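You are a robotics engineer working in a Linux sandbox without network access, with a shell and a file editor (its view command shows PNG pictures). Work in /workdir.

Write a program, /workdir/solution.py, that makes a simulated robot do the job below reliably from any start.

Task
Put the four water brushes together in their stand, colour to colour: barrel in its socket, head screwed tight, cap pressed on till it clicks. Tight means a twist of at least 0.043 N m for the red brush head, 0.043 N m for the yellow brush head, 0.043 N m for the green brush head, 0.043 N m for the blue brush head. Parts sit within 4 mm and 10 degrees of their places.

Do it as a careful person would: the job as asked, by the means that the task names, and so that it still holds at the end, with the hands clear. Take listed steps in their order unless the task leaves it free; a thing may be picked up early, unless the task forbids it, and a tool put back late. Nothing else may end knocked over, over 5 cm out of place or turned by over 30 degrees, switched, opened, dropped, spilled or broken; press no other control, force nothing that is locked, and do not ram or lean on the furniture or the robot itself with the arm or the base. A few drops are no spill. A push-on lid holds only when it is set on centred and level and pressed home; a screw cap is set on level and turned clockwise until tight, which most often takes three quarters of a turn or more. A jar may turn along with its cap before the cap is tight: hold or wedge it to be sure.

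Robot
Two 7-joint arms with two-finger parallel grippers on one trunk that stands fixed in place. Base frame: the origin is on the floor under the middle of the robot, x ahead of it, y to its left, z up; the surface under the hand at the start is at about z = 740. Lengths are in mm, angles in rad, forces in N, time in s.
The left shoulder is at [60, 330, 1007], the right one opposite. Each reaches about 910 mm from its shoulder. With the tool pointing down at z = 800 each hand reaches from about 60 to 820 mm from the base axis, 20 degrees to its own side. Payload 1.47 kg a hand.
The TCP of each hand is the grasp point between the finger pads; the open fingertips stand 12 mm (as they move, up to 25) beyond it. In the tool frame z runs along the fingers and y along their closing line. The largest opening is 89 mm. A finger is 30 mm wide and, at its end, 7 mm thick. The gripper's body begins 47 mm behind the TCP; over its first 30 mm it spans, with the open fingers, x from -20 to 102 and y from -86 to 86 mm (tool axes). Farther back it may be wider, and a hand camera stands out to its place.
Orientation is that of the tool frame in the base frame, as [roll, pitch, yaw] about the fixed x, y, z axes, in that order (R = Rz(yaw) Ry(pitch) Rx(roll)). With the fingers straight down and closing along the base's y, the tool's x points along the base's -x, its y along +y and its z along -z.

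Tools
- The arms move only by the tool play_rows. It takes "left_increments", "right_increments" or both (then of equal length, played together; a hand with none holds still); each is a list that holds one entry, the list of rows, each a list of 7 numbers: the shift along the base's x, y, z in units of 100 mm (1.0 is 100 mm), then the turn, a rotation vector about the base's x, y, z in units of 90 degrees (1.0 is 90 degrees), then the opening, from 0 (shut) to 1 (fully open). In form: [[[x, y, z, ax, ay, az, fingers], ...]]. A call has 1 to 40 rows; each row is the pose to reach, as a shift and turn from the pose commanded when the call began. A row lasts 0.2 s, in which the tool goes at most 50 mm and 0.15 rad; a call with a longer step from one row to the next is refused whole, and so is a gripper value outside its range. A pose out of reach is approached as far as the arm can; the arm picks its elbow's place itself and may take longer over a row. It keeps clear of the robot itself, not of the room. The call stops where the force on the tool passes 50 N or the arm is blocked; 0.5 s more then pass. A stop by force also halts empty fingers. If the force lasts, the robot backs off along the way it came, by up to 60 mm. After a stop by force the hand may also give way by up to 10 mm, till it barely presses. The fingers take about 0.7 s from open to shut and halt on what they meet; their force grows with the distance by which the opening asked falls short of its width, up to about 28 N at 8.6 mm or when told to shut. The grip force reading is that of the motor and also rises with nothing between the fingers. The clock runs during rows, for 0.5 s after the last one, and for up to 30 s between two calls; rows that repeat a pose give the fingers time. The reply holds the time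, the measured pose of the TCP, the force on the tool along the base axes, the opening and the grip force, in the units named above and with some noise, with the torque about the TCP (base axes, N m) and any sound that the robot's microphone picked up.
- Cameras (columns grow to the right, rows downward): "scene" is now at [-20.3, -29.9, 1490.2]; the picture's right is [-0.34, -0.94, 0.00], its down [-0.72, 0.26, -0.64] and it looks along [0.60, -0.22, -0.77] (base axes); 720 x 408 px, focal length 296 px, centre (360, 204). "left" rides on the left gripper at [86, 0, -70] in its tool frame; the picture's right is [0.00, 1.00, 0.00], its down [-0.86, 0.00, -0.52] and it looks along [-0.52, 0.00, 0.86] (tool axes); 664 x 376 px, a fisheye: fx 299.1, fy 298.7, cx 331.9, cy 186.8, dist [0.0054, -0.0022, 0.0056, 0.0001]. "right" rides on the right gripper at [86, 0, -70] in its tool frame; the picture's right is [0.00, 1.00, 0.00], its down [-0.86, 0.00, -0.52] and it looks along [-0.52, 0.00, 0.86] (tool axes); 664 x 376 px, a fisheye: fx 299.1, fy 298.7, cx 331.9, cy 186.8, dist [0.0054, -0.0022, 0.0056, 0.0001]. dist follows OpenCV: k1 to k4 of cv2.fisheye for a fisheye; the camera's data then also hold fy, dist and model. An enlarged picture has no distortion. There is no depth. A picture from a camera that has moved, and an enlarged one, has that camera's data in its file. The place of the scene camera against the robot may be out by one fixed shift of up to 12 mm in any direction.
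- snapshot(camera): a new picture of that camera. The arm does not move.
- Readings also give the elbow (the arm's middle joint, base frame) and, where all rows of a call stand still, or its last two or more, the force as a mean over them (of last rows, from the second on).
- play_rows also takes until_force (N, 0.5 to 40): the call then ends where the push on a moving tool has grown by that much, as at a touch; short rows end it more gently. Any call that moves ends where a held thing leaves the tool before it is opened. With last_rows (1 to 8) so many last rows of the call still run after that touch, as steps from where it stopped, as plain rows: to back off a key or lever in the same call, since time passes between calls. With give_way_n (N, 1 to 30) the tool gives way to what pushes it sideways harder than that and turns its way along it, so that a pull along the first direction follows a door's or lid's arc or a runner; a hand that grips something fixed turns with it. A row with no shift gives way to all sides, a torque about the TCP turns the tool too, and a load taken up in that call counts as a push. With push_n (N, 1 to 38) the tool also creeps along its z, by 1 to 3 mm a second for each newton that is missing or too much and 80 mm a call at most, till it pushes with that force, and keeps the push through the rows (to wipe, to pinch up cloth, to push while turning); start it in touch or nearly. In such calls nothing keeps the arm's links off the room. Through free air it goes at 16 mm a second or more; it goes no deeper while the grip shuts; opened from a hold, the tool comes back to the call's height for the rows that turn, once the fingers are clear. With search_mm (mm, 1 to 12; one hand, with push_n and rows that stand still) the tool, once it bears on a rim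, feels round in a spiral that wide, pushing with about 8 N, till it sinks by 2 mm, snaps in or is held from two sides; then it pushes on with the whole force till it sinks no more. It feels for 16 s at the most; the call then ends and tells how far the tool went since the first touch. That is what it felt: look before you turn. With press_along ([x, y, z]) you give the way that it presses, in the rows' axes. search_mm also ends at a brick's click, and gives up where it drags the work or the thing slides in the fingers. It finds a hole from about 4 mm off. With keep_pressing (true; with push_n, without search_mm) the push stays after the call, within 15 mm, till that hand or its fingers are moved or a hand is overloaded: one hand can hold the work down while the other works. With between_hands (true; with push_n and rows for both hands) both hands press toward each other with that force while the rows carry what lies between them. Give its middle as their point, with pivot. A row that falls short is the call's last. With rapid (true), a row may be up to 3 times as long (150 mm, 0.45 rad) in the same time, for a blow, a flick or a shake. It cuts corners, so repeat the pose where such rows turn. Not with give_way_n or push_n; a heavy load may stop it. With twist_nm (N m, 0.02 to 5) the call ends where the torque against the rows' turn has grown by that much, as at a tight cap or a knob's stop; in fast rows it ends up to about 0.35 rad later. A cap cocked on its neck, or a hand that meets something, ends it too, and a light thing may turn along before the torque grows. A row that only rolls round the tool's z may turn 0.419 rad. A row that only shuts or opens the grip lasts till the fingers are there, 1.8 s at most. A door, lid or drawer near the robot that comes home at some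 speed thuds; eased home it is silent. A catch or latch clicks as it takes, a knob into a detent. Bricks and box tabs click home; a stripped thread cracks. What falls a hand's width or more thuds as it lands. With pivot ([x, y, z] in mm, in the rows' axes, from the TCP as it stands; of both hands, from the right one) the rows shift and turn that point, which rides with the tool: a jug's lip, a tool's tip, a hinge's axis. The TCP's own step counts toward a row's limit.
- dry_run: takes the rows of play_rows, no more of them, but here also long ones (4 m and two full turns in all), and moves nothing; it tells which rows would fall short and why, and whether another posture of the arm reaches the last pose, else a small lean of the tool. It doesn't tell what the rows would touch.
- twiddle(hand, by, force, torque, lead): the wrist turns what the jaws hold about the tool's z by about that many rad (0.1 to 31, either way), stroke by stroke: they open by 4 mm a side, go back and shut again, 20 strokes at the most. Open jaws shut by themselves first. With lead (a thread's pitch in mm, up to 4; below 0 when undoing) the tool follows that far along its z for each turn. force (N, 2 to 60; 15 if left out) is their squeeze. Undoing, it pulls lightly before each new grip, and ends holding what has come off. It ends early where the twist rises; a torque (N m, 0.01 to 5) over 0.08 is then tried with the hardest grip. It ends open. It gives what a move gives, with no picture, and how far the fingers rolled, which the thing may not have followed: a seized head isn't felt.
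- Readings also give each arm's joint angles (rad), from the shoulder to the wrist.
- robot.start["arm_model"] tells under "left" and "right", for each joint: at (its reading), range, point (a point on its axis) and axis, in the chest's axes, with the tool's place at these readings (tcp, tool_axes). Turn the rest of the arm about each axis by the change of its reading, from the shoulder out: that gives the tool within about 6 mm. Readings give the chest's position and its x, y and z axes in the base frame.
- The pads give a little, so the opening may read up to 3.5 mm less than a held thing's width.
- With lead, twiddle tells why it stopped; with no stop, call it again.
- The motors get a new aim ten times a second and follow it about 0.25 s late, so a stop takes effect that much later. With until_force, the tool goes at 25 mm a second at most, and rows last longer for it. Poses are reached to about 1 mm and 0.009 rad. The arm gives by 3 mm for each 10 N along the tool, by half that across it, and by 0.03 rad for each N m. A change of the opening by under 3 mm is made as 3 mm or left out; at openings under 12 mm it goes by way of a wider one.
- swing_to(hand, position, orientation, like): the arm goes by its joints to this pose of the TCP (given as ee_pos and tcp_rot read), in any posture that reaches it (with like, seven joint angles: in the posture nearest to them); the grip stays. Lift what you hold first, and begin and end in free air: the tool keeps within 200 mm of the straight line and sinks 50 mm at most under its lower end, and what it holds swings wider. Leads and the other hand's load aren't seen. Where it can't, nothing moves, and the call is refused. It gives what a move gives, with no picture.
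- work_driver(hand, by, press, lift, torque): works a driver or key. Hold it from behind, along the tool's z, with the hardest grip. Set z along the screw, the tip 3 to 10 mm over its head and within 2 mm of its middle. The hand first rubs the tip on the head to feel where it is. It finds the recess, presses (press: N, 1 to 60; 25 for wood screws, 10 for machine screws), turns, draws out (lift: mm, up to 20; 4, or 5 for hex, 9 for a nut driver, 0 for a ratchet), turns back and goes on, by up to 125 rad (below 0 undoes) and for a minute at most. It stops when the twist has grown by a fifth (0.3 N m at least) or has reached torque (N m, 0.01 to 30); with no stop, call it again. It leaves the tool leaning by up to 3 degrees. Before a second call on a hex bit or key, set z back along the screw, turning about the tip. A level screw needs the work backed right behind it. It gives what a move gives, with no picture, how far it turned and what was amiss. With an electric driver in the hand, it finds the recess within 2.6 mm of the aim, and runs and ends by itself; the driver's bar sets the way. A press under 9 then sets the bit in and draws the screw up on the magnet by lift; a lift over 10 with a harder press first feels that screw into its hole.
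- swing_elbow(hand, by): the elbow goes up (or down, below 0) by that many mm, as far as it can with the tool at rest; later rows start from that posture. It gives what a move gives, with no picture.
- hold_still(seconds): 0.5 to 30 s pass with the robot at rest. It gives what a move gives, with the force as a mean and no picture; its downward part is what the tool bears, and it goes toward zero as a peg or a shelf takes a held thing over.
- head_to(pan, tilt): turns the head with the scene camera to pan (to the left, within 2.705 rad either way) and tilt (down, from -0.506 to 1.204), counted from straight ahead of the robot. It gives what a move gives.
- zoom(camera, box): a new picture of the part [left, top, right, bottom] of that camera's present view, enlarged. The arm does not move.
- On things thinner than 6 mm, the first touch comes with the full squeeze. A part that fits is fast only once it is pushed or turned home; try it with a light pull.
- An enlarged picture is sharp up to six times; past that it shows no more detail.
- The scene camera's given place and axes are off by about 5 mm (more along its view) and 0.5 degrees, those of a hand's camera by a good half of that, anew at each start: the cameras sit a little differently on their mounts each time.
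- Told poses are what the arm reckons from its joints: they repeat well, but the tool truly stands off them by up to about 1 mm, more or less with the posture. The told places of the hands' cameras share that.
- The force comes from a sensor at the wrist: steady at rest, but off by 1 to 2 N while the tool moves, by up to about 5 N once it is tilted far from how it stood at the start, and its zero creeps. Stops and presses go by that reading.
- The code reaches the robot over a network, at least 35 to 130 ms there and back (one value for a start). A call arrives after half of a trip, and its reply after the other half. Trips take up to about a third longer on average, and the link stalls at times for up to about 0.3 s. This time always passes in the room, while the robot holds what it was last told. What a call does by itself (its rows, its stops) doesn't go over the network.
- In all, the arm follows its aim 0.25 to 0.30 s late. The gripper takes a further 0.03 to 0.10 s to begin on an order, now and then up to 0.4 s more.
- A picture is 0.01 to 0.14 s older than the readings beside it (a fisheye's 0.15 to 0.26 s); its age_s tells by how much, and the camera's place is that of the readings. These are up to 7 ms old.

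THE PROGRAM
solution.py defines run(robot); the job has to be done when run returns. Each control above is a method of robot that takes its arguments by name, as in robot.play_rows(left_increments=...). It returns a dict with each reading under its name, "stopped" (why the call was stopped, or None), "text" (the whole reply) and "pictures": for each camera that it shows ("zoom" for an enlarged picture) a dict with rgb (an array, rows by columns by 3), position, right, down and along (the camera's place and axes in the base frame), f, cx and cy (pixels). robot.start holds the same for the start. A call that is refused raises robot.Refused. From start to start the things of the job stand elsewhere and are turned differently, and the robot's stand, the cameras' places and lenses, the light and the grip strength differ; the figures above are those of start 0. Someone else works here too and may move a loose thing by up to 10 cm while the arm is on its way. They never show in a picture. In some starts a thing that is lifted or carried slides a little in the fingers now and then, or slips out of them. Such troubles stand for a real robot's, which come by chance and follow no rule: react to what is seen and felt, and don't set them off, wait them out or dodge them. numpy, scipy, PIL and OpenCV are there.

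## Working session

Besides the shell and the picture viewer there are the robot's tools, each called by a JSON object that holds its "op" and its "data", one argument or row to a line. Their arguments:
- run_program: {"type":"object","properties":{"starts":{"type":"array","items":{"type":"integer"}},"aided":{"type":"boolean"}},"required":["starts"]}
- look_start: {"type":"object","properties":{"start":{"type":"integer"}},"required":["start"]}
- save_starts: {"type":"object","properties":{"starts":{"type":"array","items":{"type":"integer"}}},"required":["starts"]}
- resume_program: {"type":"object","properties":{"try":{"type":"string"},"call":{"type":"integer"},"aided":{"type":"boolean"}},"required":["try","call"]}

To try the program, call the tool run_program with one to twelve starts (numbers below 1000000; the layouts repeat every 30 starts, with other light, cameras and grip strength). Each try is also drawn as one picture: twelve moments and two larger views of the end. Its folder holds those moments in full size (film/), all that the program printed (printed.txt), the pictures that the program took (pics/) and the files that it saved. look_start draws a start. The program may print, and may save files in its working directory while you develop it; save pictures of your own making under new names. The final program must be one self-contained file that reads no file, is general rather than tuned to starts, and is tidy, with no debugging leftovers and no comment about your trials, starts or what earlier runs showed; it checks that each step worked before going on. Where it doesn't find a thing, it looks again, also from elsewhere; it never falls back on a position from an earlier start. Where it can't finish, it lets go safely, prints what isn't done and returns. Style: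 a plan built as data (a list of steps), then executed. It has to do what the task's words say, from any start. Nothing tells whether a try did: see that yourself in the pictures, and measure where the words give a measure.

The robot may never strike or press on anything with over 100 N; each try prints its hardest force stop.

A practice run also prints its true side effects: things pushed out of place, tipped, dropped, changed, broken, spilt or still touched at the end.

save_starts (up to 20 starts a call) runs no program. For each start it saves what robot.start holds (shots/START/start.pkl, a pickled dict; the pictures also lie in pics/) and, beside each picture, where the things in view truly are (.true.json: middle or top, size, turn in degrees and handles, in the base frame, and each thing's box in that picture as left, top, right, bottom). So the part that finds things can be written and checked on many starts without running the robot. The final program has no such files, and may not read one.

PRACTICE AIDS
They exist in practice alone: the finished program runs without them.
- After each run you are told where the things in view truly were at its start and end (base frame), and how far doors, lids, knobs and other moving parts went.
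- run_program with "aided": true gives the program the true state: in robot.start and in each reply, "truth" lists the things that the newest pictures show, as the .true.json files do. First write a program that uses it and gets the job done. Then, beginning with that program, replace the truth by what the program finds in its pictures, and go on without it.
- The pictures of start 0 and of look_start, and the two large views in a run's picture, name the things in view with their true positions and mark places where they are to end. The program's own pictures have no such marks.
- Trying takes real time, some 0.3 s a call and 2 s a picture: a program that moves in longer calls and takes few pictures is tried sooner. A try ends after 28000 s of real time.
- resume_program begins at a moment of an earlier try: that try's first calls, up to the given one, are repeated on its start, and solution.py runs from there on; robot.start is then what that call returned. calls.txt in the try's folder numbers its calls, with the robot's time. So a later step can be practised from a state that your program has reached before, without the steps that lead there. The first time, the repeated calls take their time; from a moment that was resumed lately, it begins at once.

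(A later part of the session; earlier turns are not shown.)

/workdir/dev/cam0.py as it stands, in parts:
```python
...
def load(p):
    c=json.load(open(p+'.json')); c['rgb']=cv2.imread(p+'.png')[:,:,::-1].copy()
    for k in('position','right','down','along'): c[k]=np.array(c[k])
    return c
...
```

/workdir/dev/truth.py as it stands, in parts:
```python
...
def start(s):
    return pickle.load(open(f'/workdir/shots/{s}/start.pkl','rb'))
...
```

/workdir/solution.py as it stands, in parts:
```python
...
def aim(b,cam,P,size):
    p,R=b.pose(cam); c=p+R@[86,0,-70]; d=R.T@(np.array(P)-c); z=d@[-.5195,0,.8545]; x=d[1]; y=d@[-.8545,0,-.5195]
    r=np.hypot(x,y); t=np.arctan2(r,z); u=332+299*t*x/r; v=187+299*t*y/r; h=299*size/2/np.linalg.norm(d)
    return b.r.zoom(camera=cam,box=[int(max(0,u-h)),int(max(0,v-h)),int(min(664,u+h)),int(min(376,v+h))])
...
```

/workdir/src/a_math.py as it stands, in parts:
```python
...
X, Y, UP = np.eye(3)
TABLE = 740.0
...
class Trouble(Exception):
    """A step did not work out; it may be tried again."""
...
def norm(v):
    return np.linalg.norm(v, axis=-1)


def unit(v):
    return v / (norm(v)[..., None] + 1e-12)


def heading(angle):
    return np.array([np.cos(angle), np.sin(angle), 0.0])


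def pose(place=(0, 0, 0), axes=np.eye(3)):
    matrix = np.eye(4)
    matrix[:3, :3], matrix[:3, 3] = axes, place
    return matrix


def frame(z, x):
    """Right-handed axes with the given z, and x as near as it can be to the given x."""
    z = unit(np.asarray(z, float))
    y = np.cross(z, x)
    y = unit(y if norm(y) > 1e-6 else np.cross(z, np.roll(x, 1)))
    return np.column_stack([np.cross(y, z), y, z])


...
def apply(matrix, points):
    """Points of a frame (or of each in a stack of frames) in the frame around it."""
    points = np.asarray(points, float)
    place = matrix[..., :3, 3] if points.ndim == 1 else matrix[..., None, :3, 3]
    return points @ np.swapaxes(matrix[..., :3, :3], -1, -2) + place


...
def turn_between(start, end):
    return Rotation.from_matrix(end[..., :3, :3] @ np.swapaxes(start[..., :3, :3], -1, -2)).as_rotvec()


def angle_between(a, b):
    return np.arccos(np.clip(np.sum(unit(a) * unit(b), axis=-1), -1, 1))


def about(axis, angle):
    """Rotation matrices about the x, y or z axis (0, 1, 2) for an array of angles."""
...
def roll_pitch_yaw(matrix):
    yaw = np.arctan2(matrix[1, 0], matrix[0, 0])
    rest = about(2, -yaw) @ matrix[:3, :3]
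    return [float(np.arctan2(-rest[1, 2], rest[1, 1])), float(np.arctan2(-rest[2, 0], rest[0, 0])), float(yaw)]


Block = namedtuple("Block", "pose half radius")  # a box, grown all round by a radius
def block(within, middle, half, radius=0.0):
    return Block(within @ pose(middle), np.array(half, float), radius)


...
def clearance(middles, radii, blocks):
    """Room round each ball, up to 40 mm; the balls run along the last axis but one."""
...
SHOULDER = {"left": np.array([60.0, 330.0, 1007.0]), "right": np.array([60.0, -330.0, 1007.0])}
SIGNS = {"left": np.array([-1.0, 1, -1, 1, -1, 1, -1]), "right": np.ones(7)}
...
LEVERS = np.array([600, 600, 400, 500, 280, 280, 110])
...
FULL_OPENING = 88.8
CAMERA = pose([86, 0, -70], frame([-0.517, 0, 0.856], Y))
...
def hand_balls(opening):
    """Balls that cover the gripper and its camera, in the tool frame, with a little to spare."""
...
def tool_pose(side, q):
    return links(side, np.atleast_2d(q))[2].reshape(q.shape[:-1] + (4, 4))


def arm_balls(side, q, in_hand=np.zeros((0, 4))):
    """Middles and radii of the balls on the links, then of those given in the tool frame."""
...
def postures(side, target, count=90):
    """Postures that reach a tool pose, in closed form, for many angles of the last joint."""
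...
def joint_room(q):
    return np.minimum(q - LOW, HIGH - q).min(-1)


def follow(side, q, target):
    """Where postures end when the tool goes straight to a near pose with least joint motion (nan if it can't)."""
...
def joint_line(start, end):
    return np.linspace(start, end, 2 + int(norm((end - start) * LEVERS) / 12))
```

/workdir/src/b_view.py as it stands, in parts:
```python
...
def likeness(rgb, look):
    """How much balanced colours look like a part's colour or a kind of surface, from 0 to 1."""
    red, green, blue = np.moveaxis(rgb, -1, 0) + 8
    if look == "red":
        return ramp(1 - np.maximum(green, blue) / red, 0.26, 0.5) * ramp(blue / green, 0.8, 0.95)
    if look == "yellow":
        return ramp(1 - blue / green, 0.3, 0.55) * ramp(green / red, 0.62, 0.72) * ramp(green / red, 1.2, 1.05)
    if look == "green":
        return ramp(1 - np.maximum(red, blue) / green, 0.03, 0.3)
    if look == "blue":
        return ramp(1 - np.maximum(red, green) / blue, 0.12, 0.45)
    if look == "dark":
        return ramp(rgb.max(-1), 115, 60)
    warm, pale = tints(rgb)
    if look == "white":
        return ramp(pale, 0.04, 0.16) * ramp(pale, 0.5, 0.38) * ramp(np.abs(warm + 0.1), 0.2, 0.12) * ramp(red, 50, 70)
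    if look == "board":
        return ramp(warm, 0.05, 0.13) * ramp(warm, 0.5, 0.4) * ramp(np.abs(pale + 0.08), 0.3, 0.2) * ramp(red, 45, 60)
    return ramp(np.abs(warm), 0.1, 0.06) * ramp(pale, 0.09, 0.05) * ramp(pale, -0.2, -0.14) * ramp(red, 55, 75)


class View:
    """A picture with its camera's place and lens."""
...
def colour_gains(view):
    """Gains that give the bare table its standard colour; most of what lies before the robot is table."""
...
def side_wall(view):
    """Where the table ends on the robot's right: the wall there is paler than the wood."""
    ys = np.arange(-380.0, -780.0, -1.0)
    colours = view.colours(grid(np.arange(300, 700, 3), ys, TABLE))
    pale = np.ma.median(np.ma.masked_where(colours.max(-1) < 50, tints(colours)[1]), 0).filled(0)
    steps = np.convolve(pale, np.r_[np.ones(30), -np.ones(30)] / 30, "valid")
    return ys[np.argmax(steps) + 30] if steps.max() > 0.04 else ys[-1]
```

View /tmp/m.png

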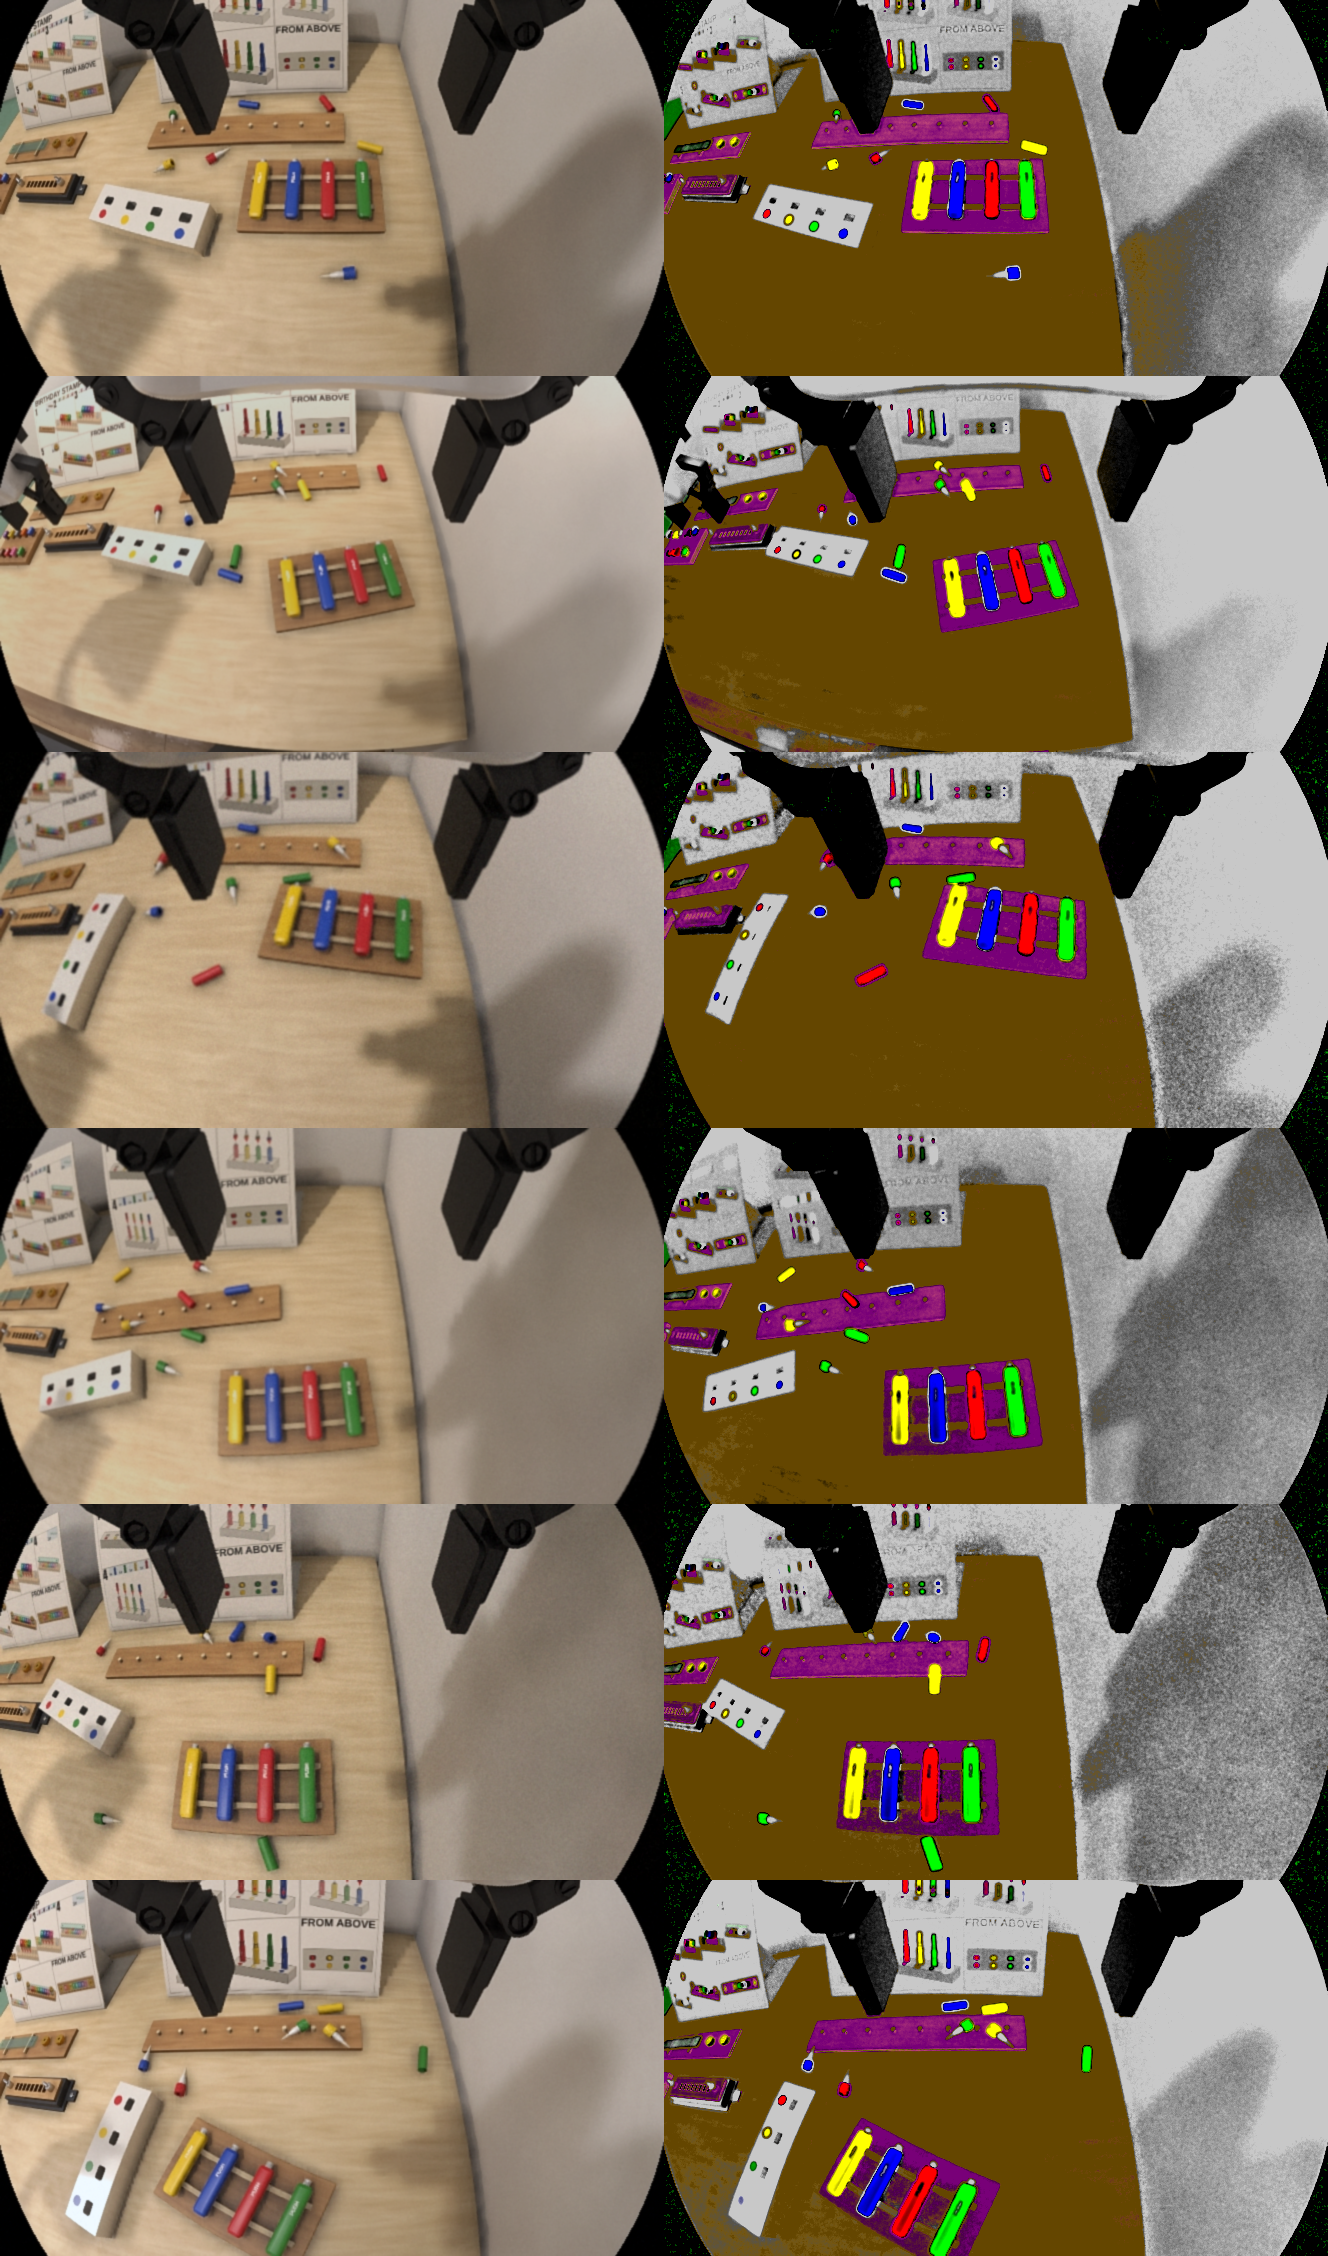

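View /workdir/runs/021_start0/film.png

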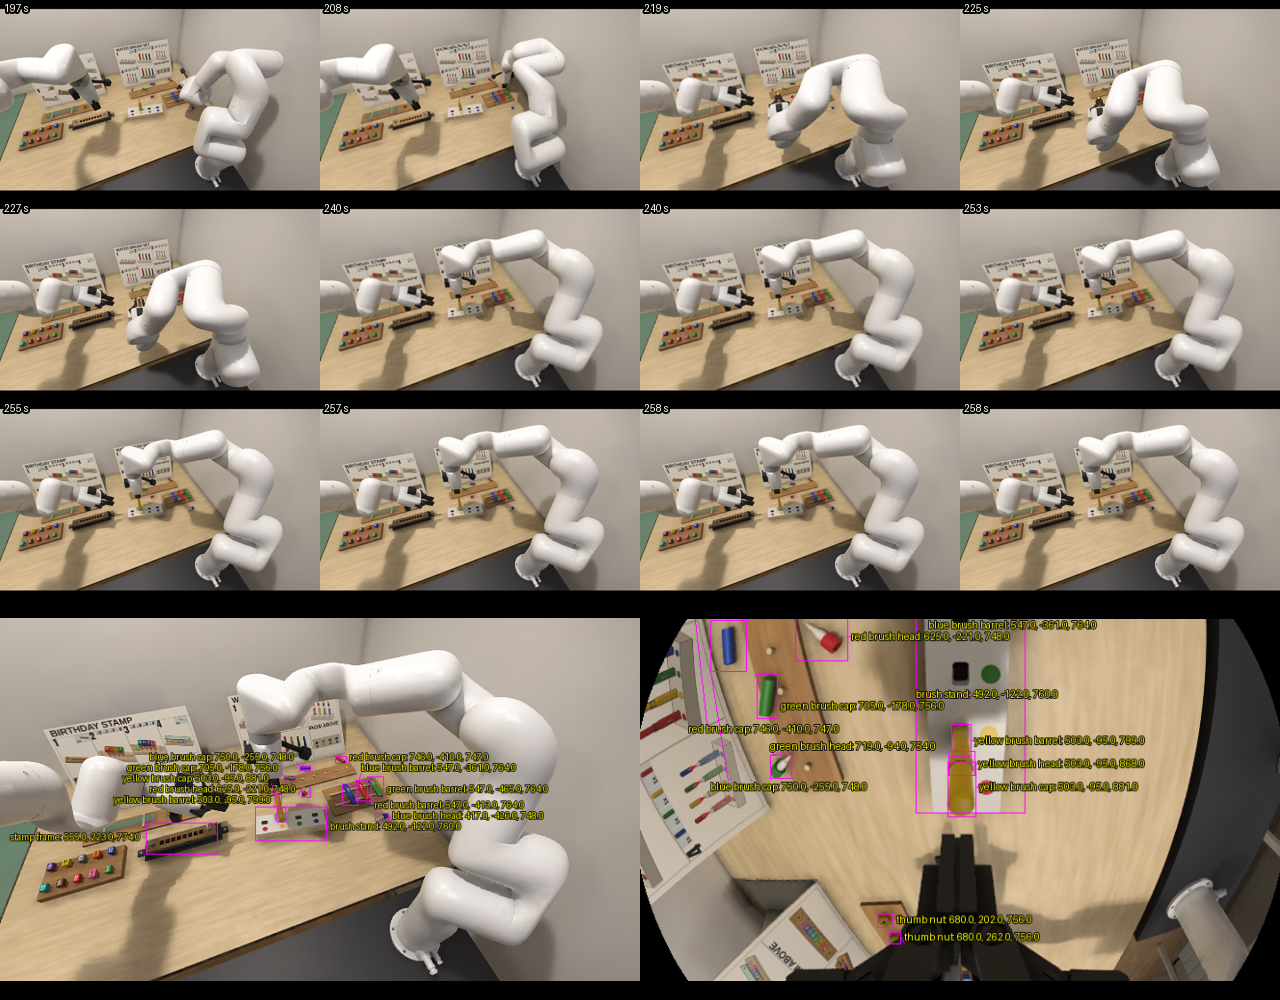

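```bash
cd /workdir/src; sed -i 's|/ red, 0.26, 0.5) \* ramp(blue / green, 0.8, 0.95)|/ red, 0.32, 0.52) * ramp(blue / green, 0.8, 0.95)|' b_view.py; cat > e_arm.py <<'E'


# -------------------------------------------------------------------- motion

class Dropped(Trouble):
    """The part has left the fingers."""


class Arm:
    """One arm with its gripper and camera; its moves are checked against the bench."""

    def __init__(self, robot, side, bench):
        self.robot, self.side, self.bench = robot, side, bench
        self.other = None
        self.load, self.grip = None, None  # the part held, and its pose in the tool frame
        self.gains, self.offset = 1.0, np.zeros(3)
        self.random = np.random.default_rng(0)
        self.read(robot.start)
        self.aim, self.opening = self.tool, self.width

    def read(self, reply):
        def reading(name):
            return np.array(reply[f"{self.side}_{name}"])
        self.q = reading("joint angles") * SIGNS[self.side]
        self.tool = pose(reading("ee_pos"), Rotation.from_euler("xyz", reading("tcp_rot")).as_matrix())
        self.width, self.force = float(reading("gripper_width")), reading("contact_force")

    def call(self, control, **arguments):
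        reply = getattr(self.robot, control)(**arguments)
        self.read(reply)
        if self.load and (self.width < 7 or "left the tool" in (reply["stopped"] or "")):
            part, self.load, self.aim = self.load, None, self.tool
            part.lose(self.tool @ self.grip)
            raise Dropped(f"the {part} slipped out of the fingers")
        return reply

    # The camera

    def snapshot(self):
        return View(self.robot.snapshot(camera=self.side)["pictures"][self.side], self.gains, self.offset)

    def zoom(self, point, size):
        """An enlarged picture that is `size` across at a point."""
        lens, camera = self.robot.start["pictures"][self.side], self.tool @ CAMERA
        local = (point - camera[:3, 3]) @ camera[:3, :3]
        middle = np.array([lens["cx"], lens["cy"]]) + lens["f"] * angle_between(local, UP) * unit(local[:2])
        half = np.clip(lens["f"] * size / 2 / norm(local), 40, 186)
        middle = np.clip(middle, half, np.array(lens["rgb"].shape[1::-1]) - half)
        box = [int(edge) for edge in (*(middle - half), *(middle + half))]
        return View(self.robot.zoom(camera=self.side, box=box)["pictures"]["zoom"], self.gains, self.offset)

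    # What is in the way

    def balls(self):
        hand = hand_balls(min(self.width, FULL_OPENING))
        return np.concatenate([hand, self.load.balls(self.grip)]) if self.load else hand

    def obstacles(self, *without):
        return self.bench.blocks(self.load, *without) + self.other.as_blocks()

    def as_blocks(self, q=None):
        hand = np.array([(0, 0, -10, 65), (0, 0, -80, 85), (85, 0, -85, 45)])
        middles, radii = arm_balls(self.side, (self.q if q is None else q)[None], hand)
        return [Block(pose(middle), np.zeros(3), radius + 15) for middle, radius in zip(middles[0], radii)]

    def strain(self, q, blocks):
        """A cost for each posture: it rises near obstacles and joint limits, and is inf at them."""
        cost = np.full(len(q), np.inf)
        able = np.flatnonzero(joint_room(q) > 0.16)
        if len(able):
            room = clearance(*arm_balls(self.side, q[able]), blocks).min(1)
            tight = np.maximum(0, 0.55 - joint_room(q[able]))
            cost[able] = np.where(room > 0, np.maximum(0, 1 - room / 30) ** 2 * 4 + tight ** 2 * 20, np.inf)
        return cost

    def reach(self, poses, blocks):
        """Postures for the first pose from which the tool can go straight through the others, and their costs."""
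        first = q = postures(self.side, poses[0])
        cost = self.strain(q, blocks)
        for target in poses[1:]:
            able = np.isfinite(cost)
            if not able.any():
                break
            first, before = first[able], q[able]
            q = follow(self.side, before, target)
            cost = np.maximum(cost[able], self.strain(q, blocks)) + np.nan_to_num(norm(q - before)) ** 2 / 2
        able = np.isfinite(cost)
        return first[able], cost[able]

    def route(self, goal, blocks, tries):
        """Postures joined by free joint lines from here to the goal, grown as two random trees; or None."""
        balls = self.balls()
        ends = clearance(*arm_balls(self.side, np.array([self.q, goal]), balls), blocks)
        needed = np.minimum(ends.min(0) - 2, 14)
        tcps = tool_pose(self.side, np.array([self.q, goal]))[:, :3, 3]
        low, high = ([230, -900, 0], [1000, 350, 1100]) if self.load else ([60, -900, 0], [1000, 600, 1400])
        low, high = np.minimum(low, tcps.min(0) - 20), np.maximum(high, tcps.max(0) + 20)

        def free(start, end):
            line = joint_line(start, end)
            tcp = tool_pose(self.side, line)[:, :3, 3]
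            return np.all((low < tcp) & (tcp < high)) and all(
                np.all(clearance(*arm_balls(self.side, line[some], balls), blocks) > needed)
                for some in (slice(None, None, 6), slice(None)))

        if free(self.q, goal):
            return [goal]
        trees = [[self.q]], [[goal]]
        for attempt in range(tries):
            spread = 0.25 + attempt / tries
            wish = self.q + (goal - self.q) * self.random.uniform(-0.1, 1.1) + self.random.normal(0, spread, 7)
            grown, facing = trees[attempt % 2], trees[1 - attempt % 2]
            branch = min(grown, key=lambda path: norm((path[-1] - wish) * LEVERS))
            wish = branch[-1] + (wish - branch[-1]) * min(1, 0.8 / norm(wish - branch[-1]))
            if joint_room(wish) < 0.16 or not free(branch[-1], wish):
                continue
            grown.append(branch + [wish])
            for partner in sorted(facing, key=lambda path: norm((path[-1] - wish) * LEVERS))[:2]:
                if free(wish, partner[-1]):
                    path = (grown[-1] + partner[::-1])[::-1 if attempt % 2 else 1]
                    short, at = [], 0
                    while at < len(path) - 1:
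                        at = next(i for i in range(len(path) - 1, at, -1) if i == at + 1 or free(path[at], path[i]))
                        short.append(path[at])
                    return short
        return None

    # Moves

    def swing(self, goal):
        """Go along the joint line to a posture, in pieces that the robot takes as they are."""
        for _ in range(12):
            line = joint_line(self.q, goal)
            tcp = tool_pose(self.side, line)[:, :3, 3]
            end = len(line) - 1
            while end > 1 and (np.abs(line[end] - self.q).max() > 1.9
                               or norm(tcp[:end + 1] - np.linspace(tcp[0], tcp[end], end + 1)).max() > 130
                               or tcp[:end + 1, 2].min() < min(tcp[0, 2], tcp[end, 2]) - 30):
                end = max(1, int(end * 0.7))
            target = tool_pose(self.side, line[end])
            reply = self.call("swing_to", hand=self.side, position=target[:3, 3].tolist(),
                              orientation=roll_pitch_yaw(target), like=(line[end] * SIGNS[self.side]).tolist())
            self.aim = self.tool if reply["stopped"] else target
            if reply["stopped"]:
                raise Trouble(f"the {self.side} arm was stopped on its way")
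            if np.abs(self.q - line[end]).max() > 0.5:
                return False
            if end == len(line) - 1:
                return True
        return False

    def travel(self, goals, costs=0.0):
        """Go to one of several postures, preferring near and easy ones."""
        blocks = self.obstacles()
        choice = []
        for q in goals[np.argsort(costs + norm((goals - self.q) * LEVERS) / 700)]:
            if len(choice) < 6 and all(norm(q - taken) > 0.45 for taken in choice):
                choice.append(q)
        for goal, tries in [(q, 0) for q in choice[:2]] + [(q, count) for count in (80, 500) for q in choice]:
            path = self.route(goal, blocks, tries)
            try:
                if path and all(self.swing(q) for q in path):
                    return
            except self.robot.Refused:
                continue
        raise Trouble(f"no free way for the {self.side} arm")

    def glide(self, target, step=20.0, rest=1, **options):
        """Move the tool in a straight line; returns the robot's reply."""
        shift, spin = target[:3, 3] - self.aim[:3, 3], turn_between(self.aim, target)
        count = int(np.clip(np.ceil(max(norm(shift) / step, norm(spin) / 0.12)), 1, 40 - rest))
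        rows = [[*map(float, np.r_[shift / 100, spin / (np.pi / 2)] * min(1, row / count)),
                 float(min(1, self.opening / FULL_OPENING))] for row in range(1, count + rest + 1)]
        reply = self.call("play_rows", **{f"{self.side}_increments": [rows]}, **options)
        arrived = not reply["stopped"] and "out of reach" not in reply["text"]
        self.aim = target if arrived else self.tool
        return reply

    def set_opening(self, opening):
        self.opening = opening
        self.glide(self.aim, rest=2)

    def park(self):
        rest = np.array([-0.25, -0.85, 0.25, 2.3, 0.0, 1.5, 0.0])
        if norm(self.tool[:3, 3] - tool_pose(self.side, rest)[:3, 3]) > 30:
            self.travel(*self.reach_rest(rest))

    def reach_rest(self, rest):
        goals = np.tile(rest, (3, 1))
        goals[:, 6] = np.clip(self.q[6], -2.3, 2.3), 0, -np.sign(self.q[6]) * 1.5
        return goals, 0.0
E
cd /workdir; cat > dev/collect.py <<'E'

class B0:
    def __init__(s,wall):
        I=np.eye(4)
        s.b=[block(I,[700,wall+700,TABLE-300],[620,700,300]),block(I,[600,wall+700,TABLE],[450,700,60]),block(I,[400,wall-500,1000],[1500,500,1000]),
             block(I,[-80,0,900],[0,0,650],70),block(I,[60,330,700],[0,0,170],62),block(I,[60,-330,700],[0,0,170],62)]
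    def card(s,x):
        s.b.append(block(pose([x,0,TABLE],about(1,np.radians(35))),[200,0,150],[200,900,400]))
    def blocks(s,*w): return list(s.b)
def eye_pose(eye,target,roll):
    return pose(eye,frame(target-eye,heading(roll)))@np.linalg.inv(CAMERA)
def go_look(a,eye,target,rolls):
    bl=a.obstacles(); Q=[];C=[]
    for r in rolls:
        T=eye_pose(eye,target,r)
        hb=a.balls()
        if clearance(apply(T,hb[:,:3]),hb[:,3],bl).min()<12: continue
        q,c=a.reach([T],bl); Q.append(q); C.append(c)
    if not Q or not sum(map(len,Q)): return False
    a.travel(np.concatenate(Q),np.concatenate(C)); return True
def run(robot):
    import pickle,time
    P=robot.start['pictures']; g={h:colour_gains(View(P[h])) for h in('left','right')}
    wall=side_wall(View(P['right'],g['right'])); b=B0(wall); print(wall)
    T={t['name']:t for t in robot.start['truth']}
    dx=T['stamp frame']['centre'][0]-555 if 'stamp frame' in T else 50
    b.card(780+dx)
    A={h:Arm(robot,h,b) for h in g}; A['left'].other=A['right']; A['right'].other=A['left']
    log=[]
    def keep(tag,a,r,name):
        log.append(dict(tag=tag,side=a.side,tool=a.tool,q=a.q,width=a.width,pic=r['pictures'][name]))
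        for t in r['truth']: T[t['name']]=t
    class Spy:
        Refused=robot.Refused; start=robot.start
        def __getattr__(s,n):
            def f(**k):
                t=time.time()
                try: r=getattr(robot,n)(**k)
                except robot.Refused as e: print('REFUSED',n,e); raise
                if n in('zoom','snapshot'): keep(Spy.tag,A[k['camera']],r,'zoom' if n=='zoom' else k['camera'])
                elif n=='swing_to':
                    h=k['hand']; print(n,h,r['time'],r[h+'_ee_pos'],r[h+'_joint angles'],'dq %.2f'%np.abs(np.array(k['like'])-r[h+'_joint angles']).max(),r['stopped'],'%.1f'%(time.time()-t))
                return r
            return f
    for a in A.values(): a.robot=Spy()
    A['right'].park()
    for h,spots in(('left',[(400,60),(640,30)]),('right',[(400,-190),(650,-200),(650,max(-430,wall+130)),(400,max(-430,wall+130))])):
        a=A[h]; a.other.park()
        for i,(x,y) in enumerate(spots):
            e=np.array([x+dx,y,1090.]); ok=go_look(a,e,e-UP,np.radians([-90,-60,-120])); Spy.tag='survey'; a.snapshot()
            if i==0: Spy.tag='fingers'; a.zoom(apply(a.tool,[0,0,5]),135)
        parts=[t for n,t in T.items() if ('head' in n or 'cap' in n or n=='green brush barrel') and (t['centre'][1]>-90)==(h=='left')]
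        for t in sorted(parts,key=lambda t:t['centre'][0]):
            c=np.array(t['centre']); Spy.tag=t['name']; n=0
            az0=np.arctan2(*(SHOULDER[h]-c)[1::-1])
            for az in(1.2,-1.2,0.5,-0.5,0):
                e=c+210*unit(UP+0.36*heading(az0+az))
                if n<2 and go_look(a,e,c,az0+np.radians([90,45,135,0,180])): a.zoom(c+np.random.normal(0,3,3),150 if 'barrel' in t['name'] else 100); n+=1
    for l in log: l['pic']['rgb']=cv2.imencode('.jpg',l['pic']['rgb'],[1,97,cv2.IMWRITE_JPEG_SAMPLING_FACTOR,cv2.IMWRITE_JPEG_SAMPLING_FACTOR_444])[1]
    pickle.dump(dict(log=log,truth=T,start={h:P[h] for h in g}),open('data.pkl','wb'))
E
cat src/a_math.py src/b_view.py src/e_arm.py dev/collect.py > solution.py
```

```text
(no output)
```

{"op": "run_program", "data": {
  "starts": [0],
  "aided": true
}}

```text
start 0: the program ran to its end; ended at 92 s after 68 calls; force stops 0; side effects: none; picture: runs/022_start0/film.png
truly, at the start (base frame, mm): brush stand middle [492.0, -121.0, 760.0], turned -99.0 degrees; red brush barrel middle [547.0, -413.0, 764.0], turned -90.0 degrees; yellow brush barrel middle [547.0, -310.0, 764.0], turned -90.0 degrees; green brush barrel middle [547.0, -465.0, 764.0], turned -90.0 degrees; blue brush barrel middle [547.0, -361.0, 764.0], turned -90.0 degrees; red brush head middle [625.0, -221.0, 748.0], turned -123.0 degrees; red brush cap middle [746.0, -410.0, 747.0], turned -62.0 degrees; yellow brush head middle [600.0, -109.0, 746.0], turned 69.0 degrees; yellow brush cap middle [635.0, -485.0, 748.0], turned -19.0 degrees; green brush head middle [719.0, -94.0, 754.0], turned 15.0 degrees; green brush cap middle [705.0, -178.0, 756.0], turned 131.0 degrees; blue brush head middle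 [417.0, -426.0, 748.0], turned 97.0 degrees; blue brush cap middle [750.0, -255.0, 748.0], turned -14.0 degrees; barrel board middle [545.0, -387.0, 748.0], turned -90.0 degrees; stamp frame middle [555.0, 223.0, 774.0], turned -90.0 degrees
truly, at the end (base frame, mm): brush stand middle [492.0, -121.0, 760.0], turned -99.0 degrees; red brush barrel middle [547.0, -413.0, 764.0], turned -90.0 degrees; yellow brush barrel middle [547.0, -310.0, 764.0], turned -90.0 degrees; green brush barrel middle [547.0, -465.0, 764.0], turned -90.0 degrees; blue brush barrel middle [547.0, -361.0, 764.0], turned -90.0 degrees; red brush head middle [625.0, -221.0, 748.0], turned -123.0 degrees; red brush cap middle [746.0, -410.0, 747.0], turned -62.0 degrees; yellow brush head middle [600.0, -109.0, 746.0], turned 69.0 degrees; yellow brush cap middle [635.0, -485.0, 748.0], turned -19.0 degrees; green brush head middle [719.0, -94.0, 754.0], turned 15.0 degrees; green brush cap middle [705.0, -178.0, 756.0], turned 131.0 degrees; blue brush head middle [417.0, -426.0, 748.0], turned 97.0 degrees; blue brush cap middle [750.0, -255.0, 748.0], turned -14.0 degrees; peg board middle [685.0, -248.0, 749.0], turned -90.0 degrees; water brush leaflet middle [881.0, -241.0, 873.0], turned -90.0 degrees; barrel board middle [545.0, -387.0, 748.0], turned -90.0 degrees
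 0.147, 1.511] dq 0.05 None 0.7
swing_to right 48.5 [562.6, -118.2, 850.7] [-0.065, 0.243, 0.422, 2.347, -0.258, 0.099, -0.154] dq 0.00 None 0.8
swing_to right 50.2 [560.9, -117.3, 850.5] [-0.145, 0.25, 0.518, 2.363, -0.052, 0.077, -0.899] dq 0.01 None 0.5
swing_to right 53.1 [582.4, -196.8, 852.1] [-0.168, 0.22, 0.363, 2.346, -0.545, 0.134, 0.799] dq 0.01 None 0.8
swing_to right 54.7 [587.9, -235.4, 853.0] [-0.134, 0.204, 0.253, 2.34, -0.75, 0.148, 1.522] dq 0.04 None 0.6
swing_to right 57.6 [587.1, -221.3, 854.0] [-0.281, 0.215, 0.445, 2.379, -0.215, 0.089, -0.202] dq 0.02 None 0.8
swing_to right 59.3 [585.0, -221.9, 852.8] [-0.333, 0.218, 0.517, 2.395, 0.012, 0.073, -0.953] dq 0.03 None 0.5
swing_to right 62.1 [606.7, -393.7, 852.1] [-0.393, 0.239, 0.237, 2.318, -0.396, 0.126, 0.635] dq 0.02 None 0.7
swing_to right 63.8 [595.1, -481.8, 852.7] [-0.382, 0.246, 0.063, 2.288, -0.588, 0.136, 1.395] dq 0.03 None 0.4
swing_to right 66.6 [600.1, -470.9, 853.9] [-0.485, 0.25, 0.218, 2.309, -0.038, 0.108, -0.323] dq 0.01 None 0.7
swing_to right 68.3 [599.3, -467.6, 852.4] [-0.552, 0.253, 0.305, 2.316, 0.178, 0.098, -1.075] dq 0.03 None 0.6
swing_to right 70.0 [664.0, -222.1, 850.7] [-0.595, 0.553, 0.846, 2.117, 0.841, -0.009, -0.967] dq 0.01 None 0.5
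swing_to right 72.3 [665.1, -180.0, 861.1] [-0.291, 0.461, 0.517, 2.033, -0.367, 0.234, -0.667] dq 0.01 None 0.6
swing_to right 73.9 [683.1, -142.1, 848.3] [-0.503, 0.691, 0.799, 2.037, -0.002, -0.012, -0.253] dq 0.03 None 0.5
swing_to right 75.6 [679.7, -101.0, 858.9] [-0.281, 0.632, 0.661, 1.845, -0.632, 0.349, -0.497] dq 0.03 None 2.1
swing_to right 77.9 [712.6, -306.5, 847.2] [-0.361, 0.557, 0.408, 1.871, -0.654, 0.333, 0.78] dq 0.00 None 0.7
swing_to right 79.5 [706.3, -413.0, 851.9] [-0.379, 0.515, 0.258, 1.887, -0.646, 0.316, 1.398] dq 0.03 None 0.8
swing_to right 82.1 [707.9, -401.7, 850.9] [-0.438, 0.524, 0.325, 1.911, -0.361, 0.267, -0.049] dq 0.01 None 0.8
swing_to right 83.7 [708.1, -398.2, 851.5] [-0.468, 0.527, 0.361, 1.923, -0.209, 0.243, -0.785] dq 0.00 None 0.5
swing_to right 86.4 [712.2, -306.9, 851.3] [-0.351, 0.543, 0.394, 1.881, -0.595, 0.319, 0.726] dq 0.01 None 0.8
swing_to right 88.0 [711.2, -266.6, 852.4] [-0.276, 0.546, 0.393, 1.864, -0.782, 0.354, 1.491] dq 0.01 None 0.4
swing_to right 90.6 [709.7, -255.4, 850.9] [-0.367, 0.569, 0.487, 1.885, -0.579, 0.3, 0.051] dq 0.01 None 0.7
swing_to right 92.3 [710.4, -252.0, 853.1] [-0.393, 0.574, 0.515, 1.894, -0.468, 0.279, -0.595] dq 0.01 None 0.6
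```

```bash
cd /workdir; cat runs/022_start0/printed.txt; df -h /workdir | tail -1; du -sh runs/022_start0
```

```text
-592.0
swing_to right 1.8 [329.8, -330.4, 1123.8] [-0.251, -0.852, 0.25, 2.302, 0.002, 1.497, 2.3] dq 0.00 None 0.6
swing_to left 4.0 [387.7, -1.2, 1055.2] [0.693, -0.047, 0.182, 1.85, -0.176, 1.347, -1.033] dq 0.03 None 0.6
swing_to left 6.3 [381.2, 20.0, 1021.4] [0.658, -0.12, 0.269, 2.046, -0.346, 1.234, 0.251] dq 0.09 None 0.6
swing_to left 8.9 [367.9, 41.5, 985.1] [0.744, -0.208, 0.253, 2.283, -0.559, 1.098, 1.789] dq 0.06 None 0.9
swing_to left 10.9 [602.9, 29.6, 985.1] [0.518, 0.209, 0.054, 1.901, -0.51, 0.623, 0.923] dq 0.08 None 0.6
swing_to left 13.0 [329.3, 330.1, 1123.9] [0.243, -0.853, -0.248, 2.304, 0.003, 1.496, 0.916] dq 0.01 None 0.7
swing_to right 15.3 [367.7, -171.2, 985.7] [-0.087, -0.82, 0.752, 2.646, 0.065, 0.883, 1.044] dq 0.01 None 0.7
swing_to right 18.2 [617.4, -218.8, 985.5] [-0.218, 0.024, 0.386, 2.159, 0.387, 0.475, -0.665] dq 0.00 None 0.8
swing_to right 20.0 [617.5, -449.2, 985.8] [-0.476, 0.099, 0.157, 2.014, 0.59, 0.744, -1.23] dq 0.02 None 0.5
swing_to right 22.4 [531.9, -469.2, 1073.4] [0.136, -0.305, -0.127, 2.351, 1.861, -0.318, -1.772] dq 0.07 None 0.7
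swing_to right 23.9 [366.7, -411.2, 985.3] [0.372, -0.478, -0.216, 2.48, 2.505, -0.787, -2.079] dq 0.03 None 0.5
swing_to right 25.9 [377.3, -422.8, 852.7] [0.016, -0.202, 0.047, 2.69, 2.306, -0.318, -1.161] dq 0.04 None 0.6
swing_to right 28.4 [472.5, -413.4, 889.2] [-0.161, -0.239, -0.075, 2.681, 0.956, 0.36, -1.744] dq 0.02 None 0.7
swing_to right 29.9 [403.8, -425.4, 859.2] [-0.279, -0.253, -0.091, 2.676, 0.342, 0.661, -1.991] dq 0.03 None 0.4
swing_to right 32.7 [447.0, -474.8, 859.6] [-0.225, -0.15, -0.134, 2.637, -0.101, 0.401, -0.382] dq 0.03 None 0.7
swing_to right 35.5 [507.2, -461.6, 868.5] [-0.326, -0.045, -0.019, 2.609, -0.574, 0.101, 1.381] dq 0.22 None 0.7
swing_to right 38.0 [515.1, -457.3, 873.4] [-0.15, -0.044, -0.133, 2.608, -0.082, 0.099, 0.115] dq 0.24 None 0.7
swing_to right 40.5 [510.7, -448.0, 868.8] [-0.243, -0.045, 0.049, 2.608, 0.599, 0.099, -1.398] dq 0.19 None 0.7
swing_to right 43.1 [569.9, -303.0, 866.0] [-0.054, 0.087, 0.103, 2.466, -0.017, 0.124, -0.042] dq 0.05 None 0.8
swing_to right 45.7 [566.3, -130.5, 850.6] [0.094, 0.23, 0.223, 2.314, -0.737, 0.147, 1.511] dq 0.05 None 0.7
swing_to right 48.5 [562.6, -118.2, 850.7] [-0.065, 0.243, 0.422, 2.347, -0.258, 0.099, -0.154] dq 0.00 None 0.8
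swing_to right 50.2 [560.9, -117.3, 850.5] [-0.145, 0.25, 0.518, 2.363, -0.052, 0.077, -0.899] dq 0.01 None 0.5
swing_to right 53.1 [582.4, -196.8, 852.1] [-0.168, 0.22, 0.363, 2.346, -0.545, 0.134, 0.799] dq 0.01 None 0.8
swing_to right 54.7 [587.9, -235.4, 853.0] [-0.134, 0.204, 0.253, 2.34, -0.75, 0.148, 1.522] dq 0.04 None 0.6
swing_to right 57.6 [587.1, -221.3, 854.0] [-0.281, 0.215, 0.445, 2.379, -0.215, 0.089, -0.202] dq 0.02 None 0.8
swing_to right 59.3 [585.0, -221.9, 852.8] [-0.333, 0.218, 0.517, 2.395, 0.012, 0.073, -0.953] dq 0.03 None 0.5
swing_to right 62.1 [606.7, -393.7, 852.1] [-0.393, 0.239, 0.237, 2.318, -0.396, 0.126, 0.635] dq 0.02 None 0.7
swing_to right 63.8 [595.1, -481.8, 852.7] [-0.382, 0.246, 0.063, 2.288, -0.588, 0.136, 1.395] dq 0.03 None 0.4
swing_to right 66.6 [600.1, -470.9, 853.9] [-0.485, 0.25, 0.218, 2.309, -0.038, 0.108, -0.323] dq 0.01 None 0.7
swing_to right 68.3 [599.3, -467.6, 852.4] [-0.552, 0.253, 0.305, 2.316, 0.178, 0.098, -1.075] dq 0.03 None 0.6
swing_to right 70.0 [664.0, -222.1, 850.7] [-0.595, 0.553, 0.846, 2.117, 0.841, -0.009, -0.967] dq 0.01 None 0.5
swing_to right 72.3 [665.1, -180.0, 861.1] [-0.291, 0.461, 0.517, 2.033, -0.367, 0.234, -0.667] dq 0.01 None 0.6
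swing_to right 73.9 [683.1, -142.1, 848.3] [-0.503, 0.691, 0.799, 2.037, -0.002, -0.012, -0.253] dq 0.03 None 0.5
swing_to right 75.6 [679.7, -101.0, 858.9] [-0.281, 0.632, 0.661, 1.845, -0.632, 0.349, -0.497] dq 0.03 None 2.1
swing_to right 77.9 [712.6, -306.5, 847.2] [-0.361, 0.557, 0.408, 1.871, -0.654, 0.333, 0.78] dq 0.00 None 0.7
swing_to right 79.5 [706.3, -413.0, 851.9] [-0.379, 0.515, 0.258, 1.887, -0.646, 0.316, 1.398] dq 0.03 None 0.8
swing_to right 82.1 [707.9, -401.7, 850.9] [-0.438, 0.524, 0.325, 1.911, -0.361, 0.267, -0.049] dq 0.01 None 0.8
swing_to right 83.7 [708.1, -398.2, 851.5] [-0.468, 0.527, 0.361, 1.923, -0.209, 0.243, -0.785] dq 0.00 None 0.5
swing_to right 86.4 [712.2, -306.9, 851.3] [-0.351, 0.543, 0.394, 1.881, -0.595, 0.319, 0.726] dq 0.01 None 0.8
swing_to right 88.0 [711.2, -266.6, 852.4] [-0.276, 0.546, 0.393, 1.864, -0.782, 0.354, 1.491] dq 0.01 None 0.4
swing_to right 90.6 [709.7, -255.4, 850.9] [-0.367, 0.569, 0.487, 1.885, -0.579, 0.3, 0.051] dq 0.01 None 0.7
swing_to right 92.3 [710.4, -252.0, 853.1] [-0.393, 0.574, 0.515, 1.894, -0.468, 0.279, -0.595] dq 0.01 None 0.6
/dev/vda        252G  1.7G   80G   3% /
23M	runs/022_start0
```

```bash
cd /workdir; sed -i "s/h=k\['hand'\]; print(.*/pass/" dev/collect.py; cat src/a_math.py src/b_view.py src/e_arm.py dev/collect.py > solution.py
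```

```text
(no output)
```

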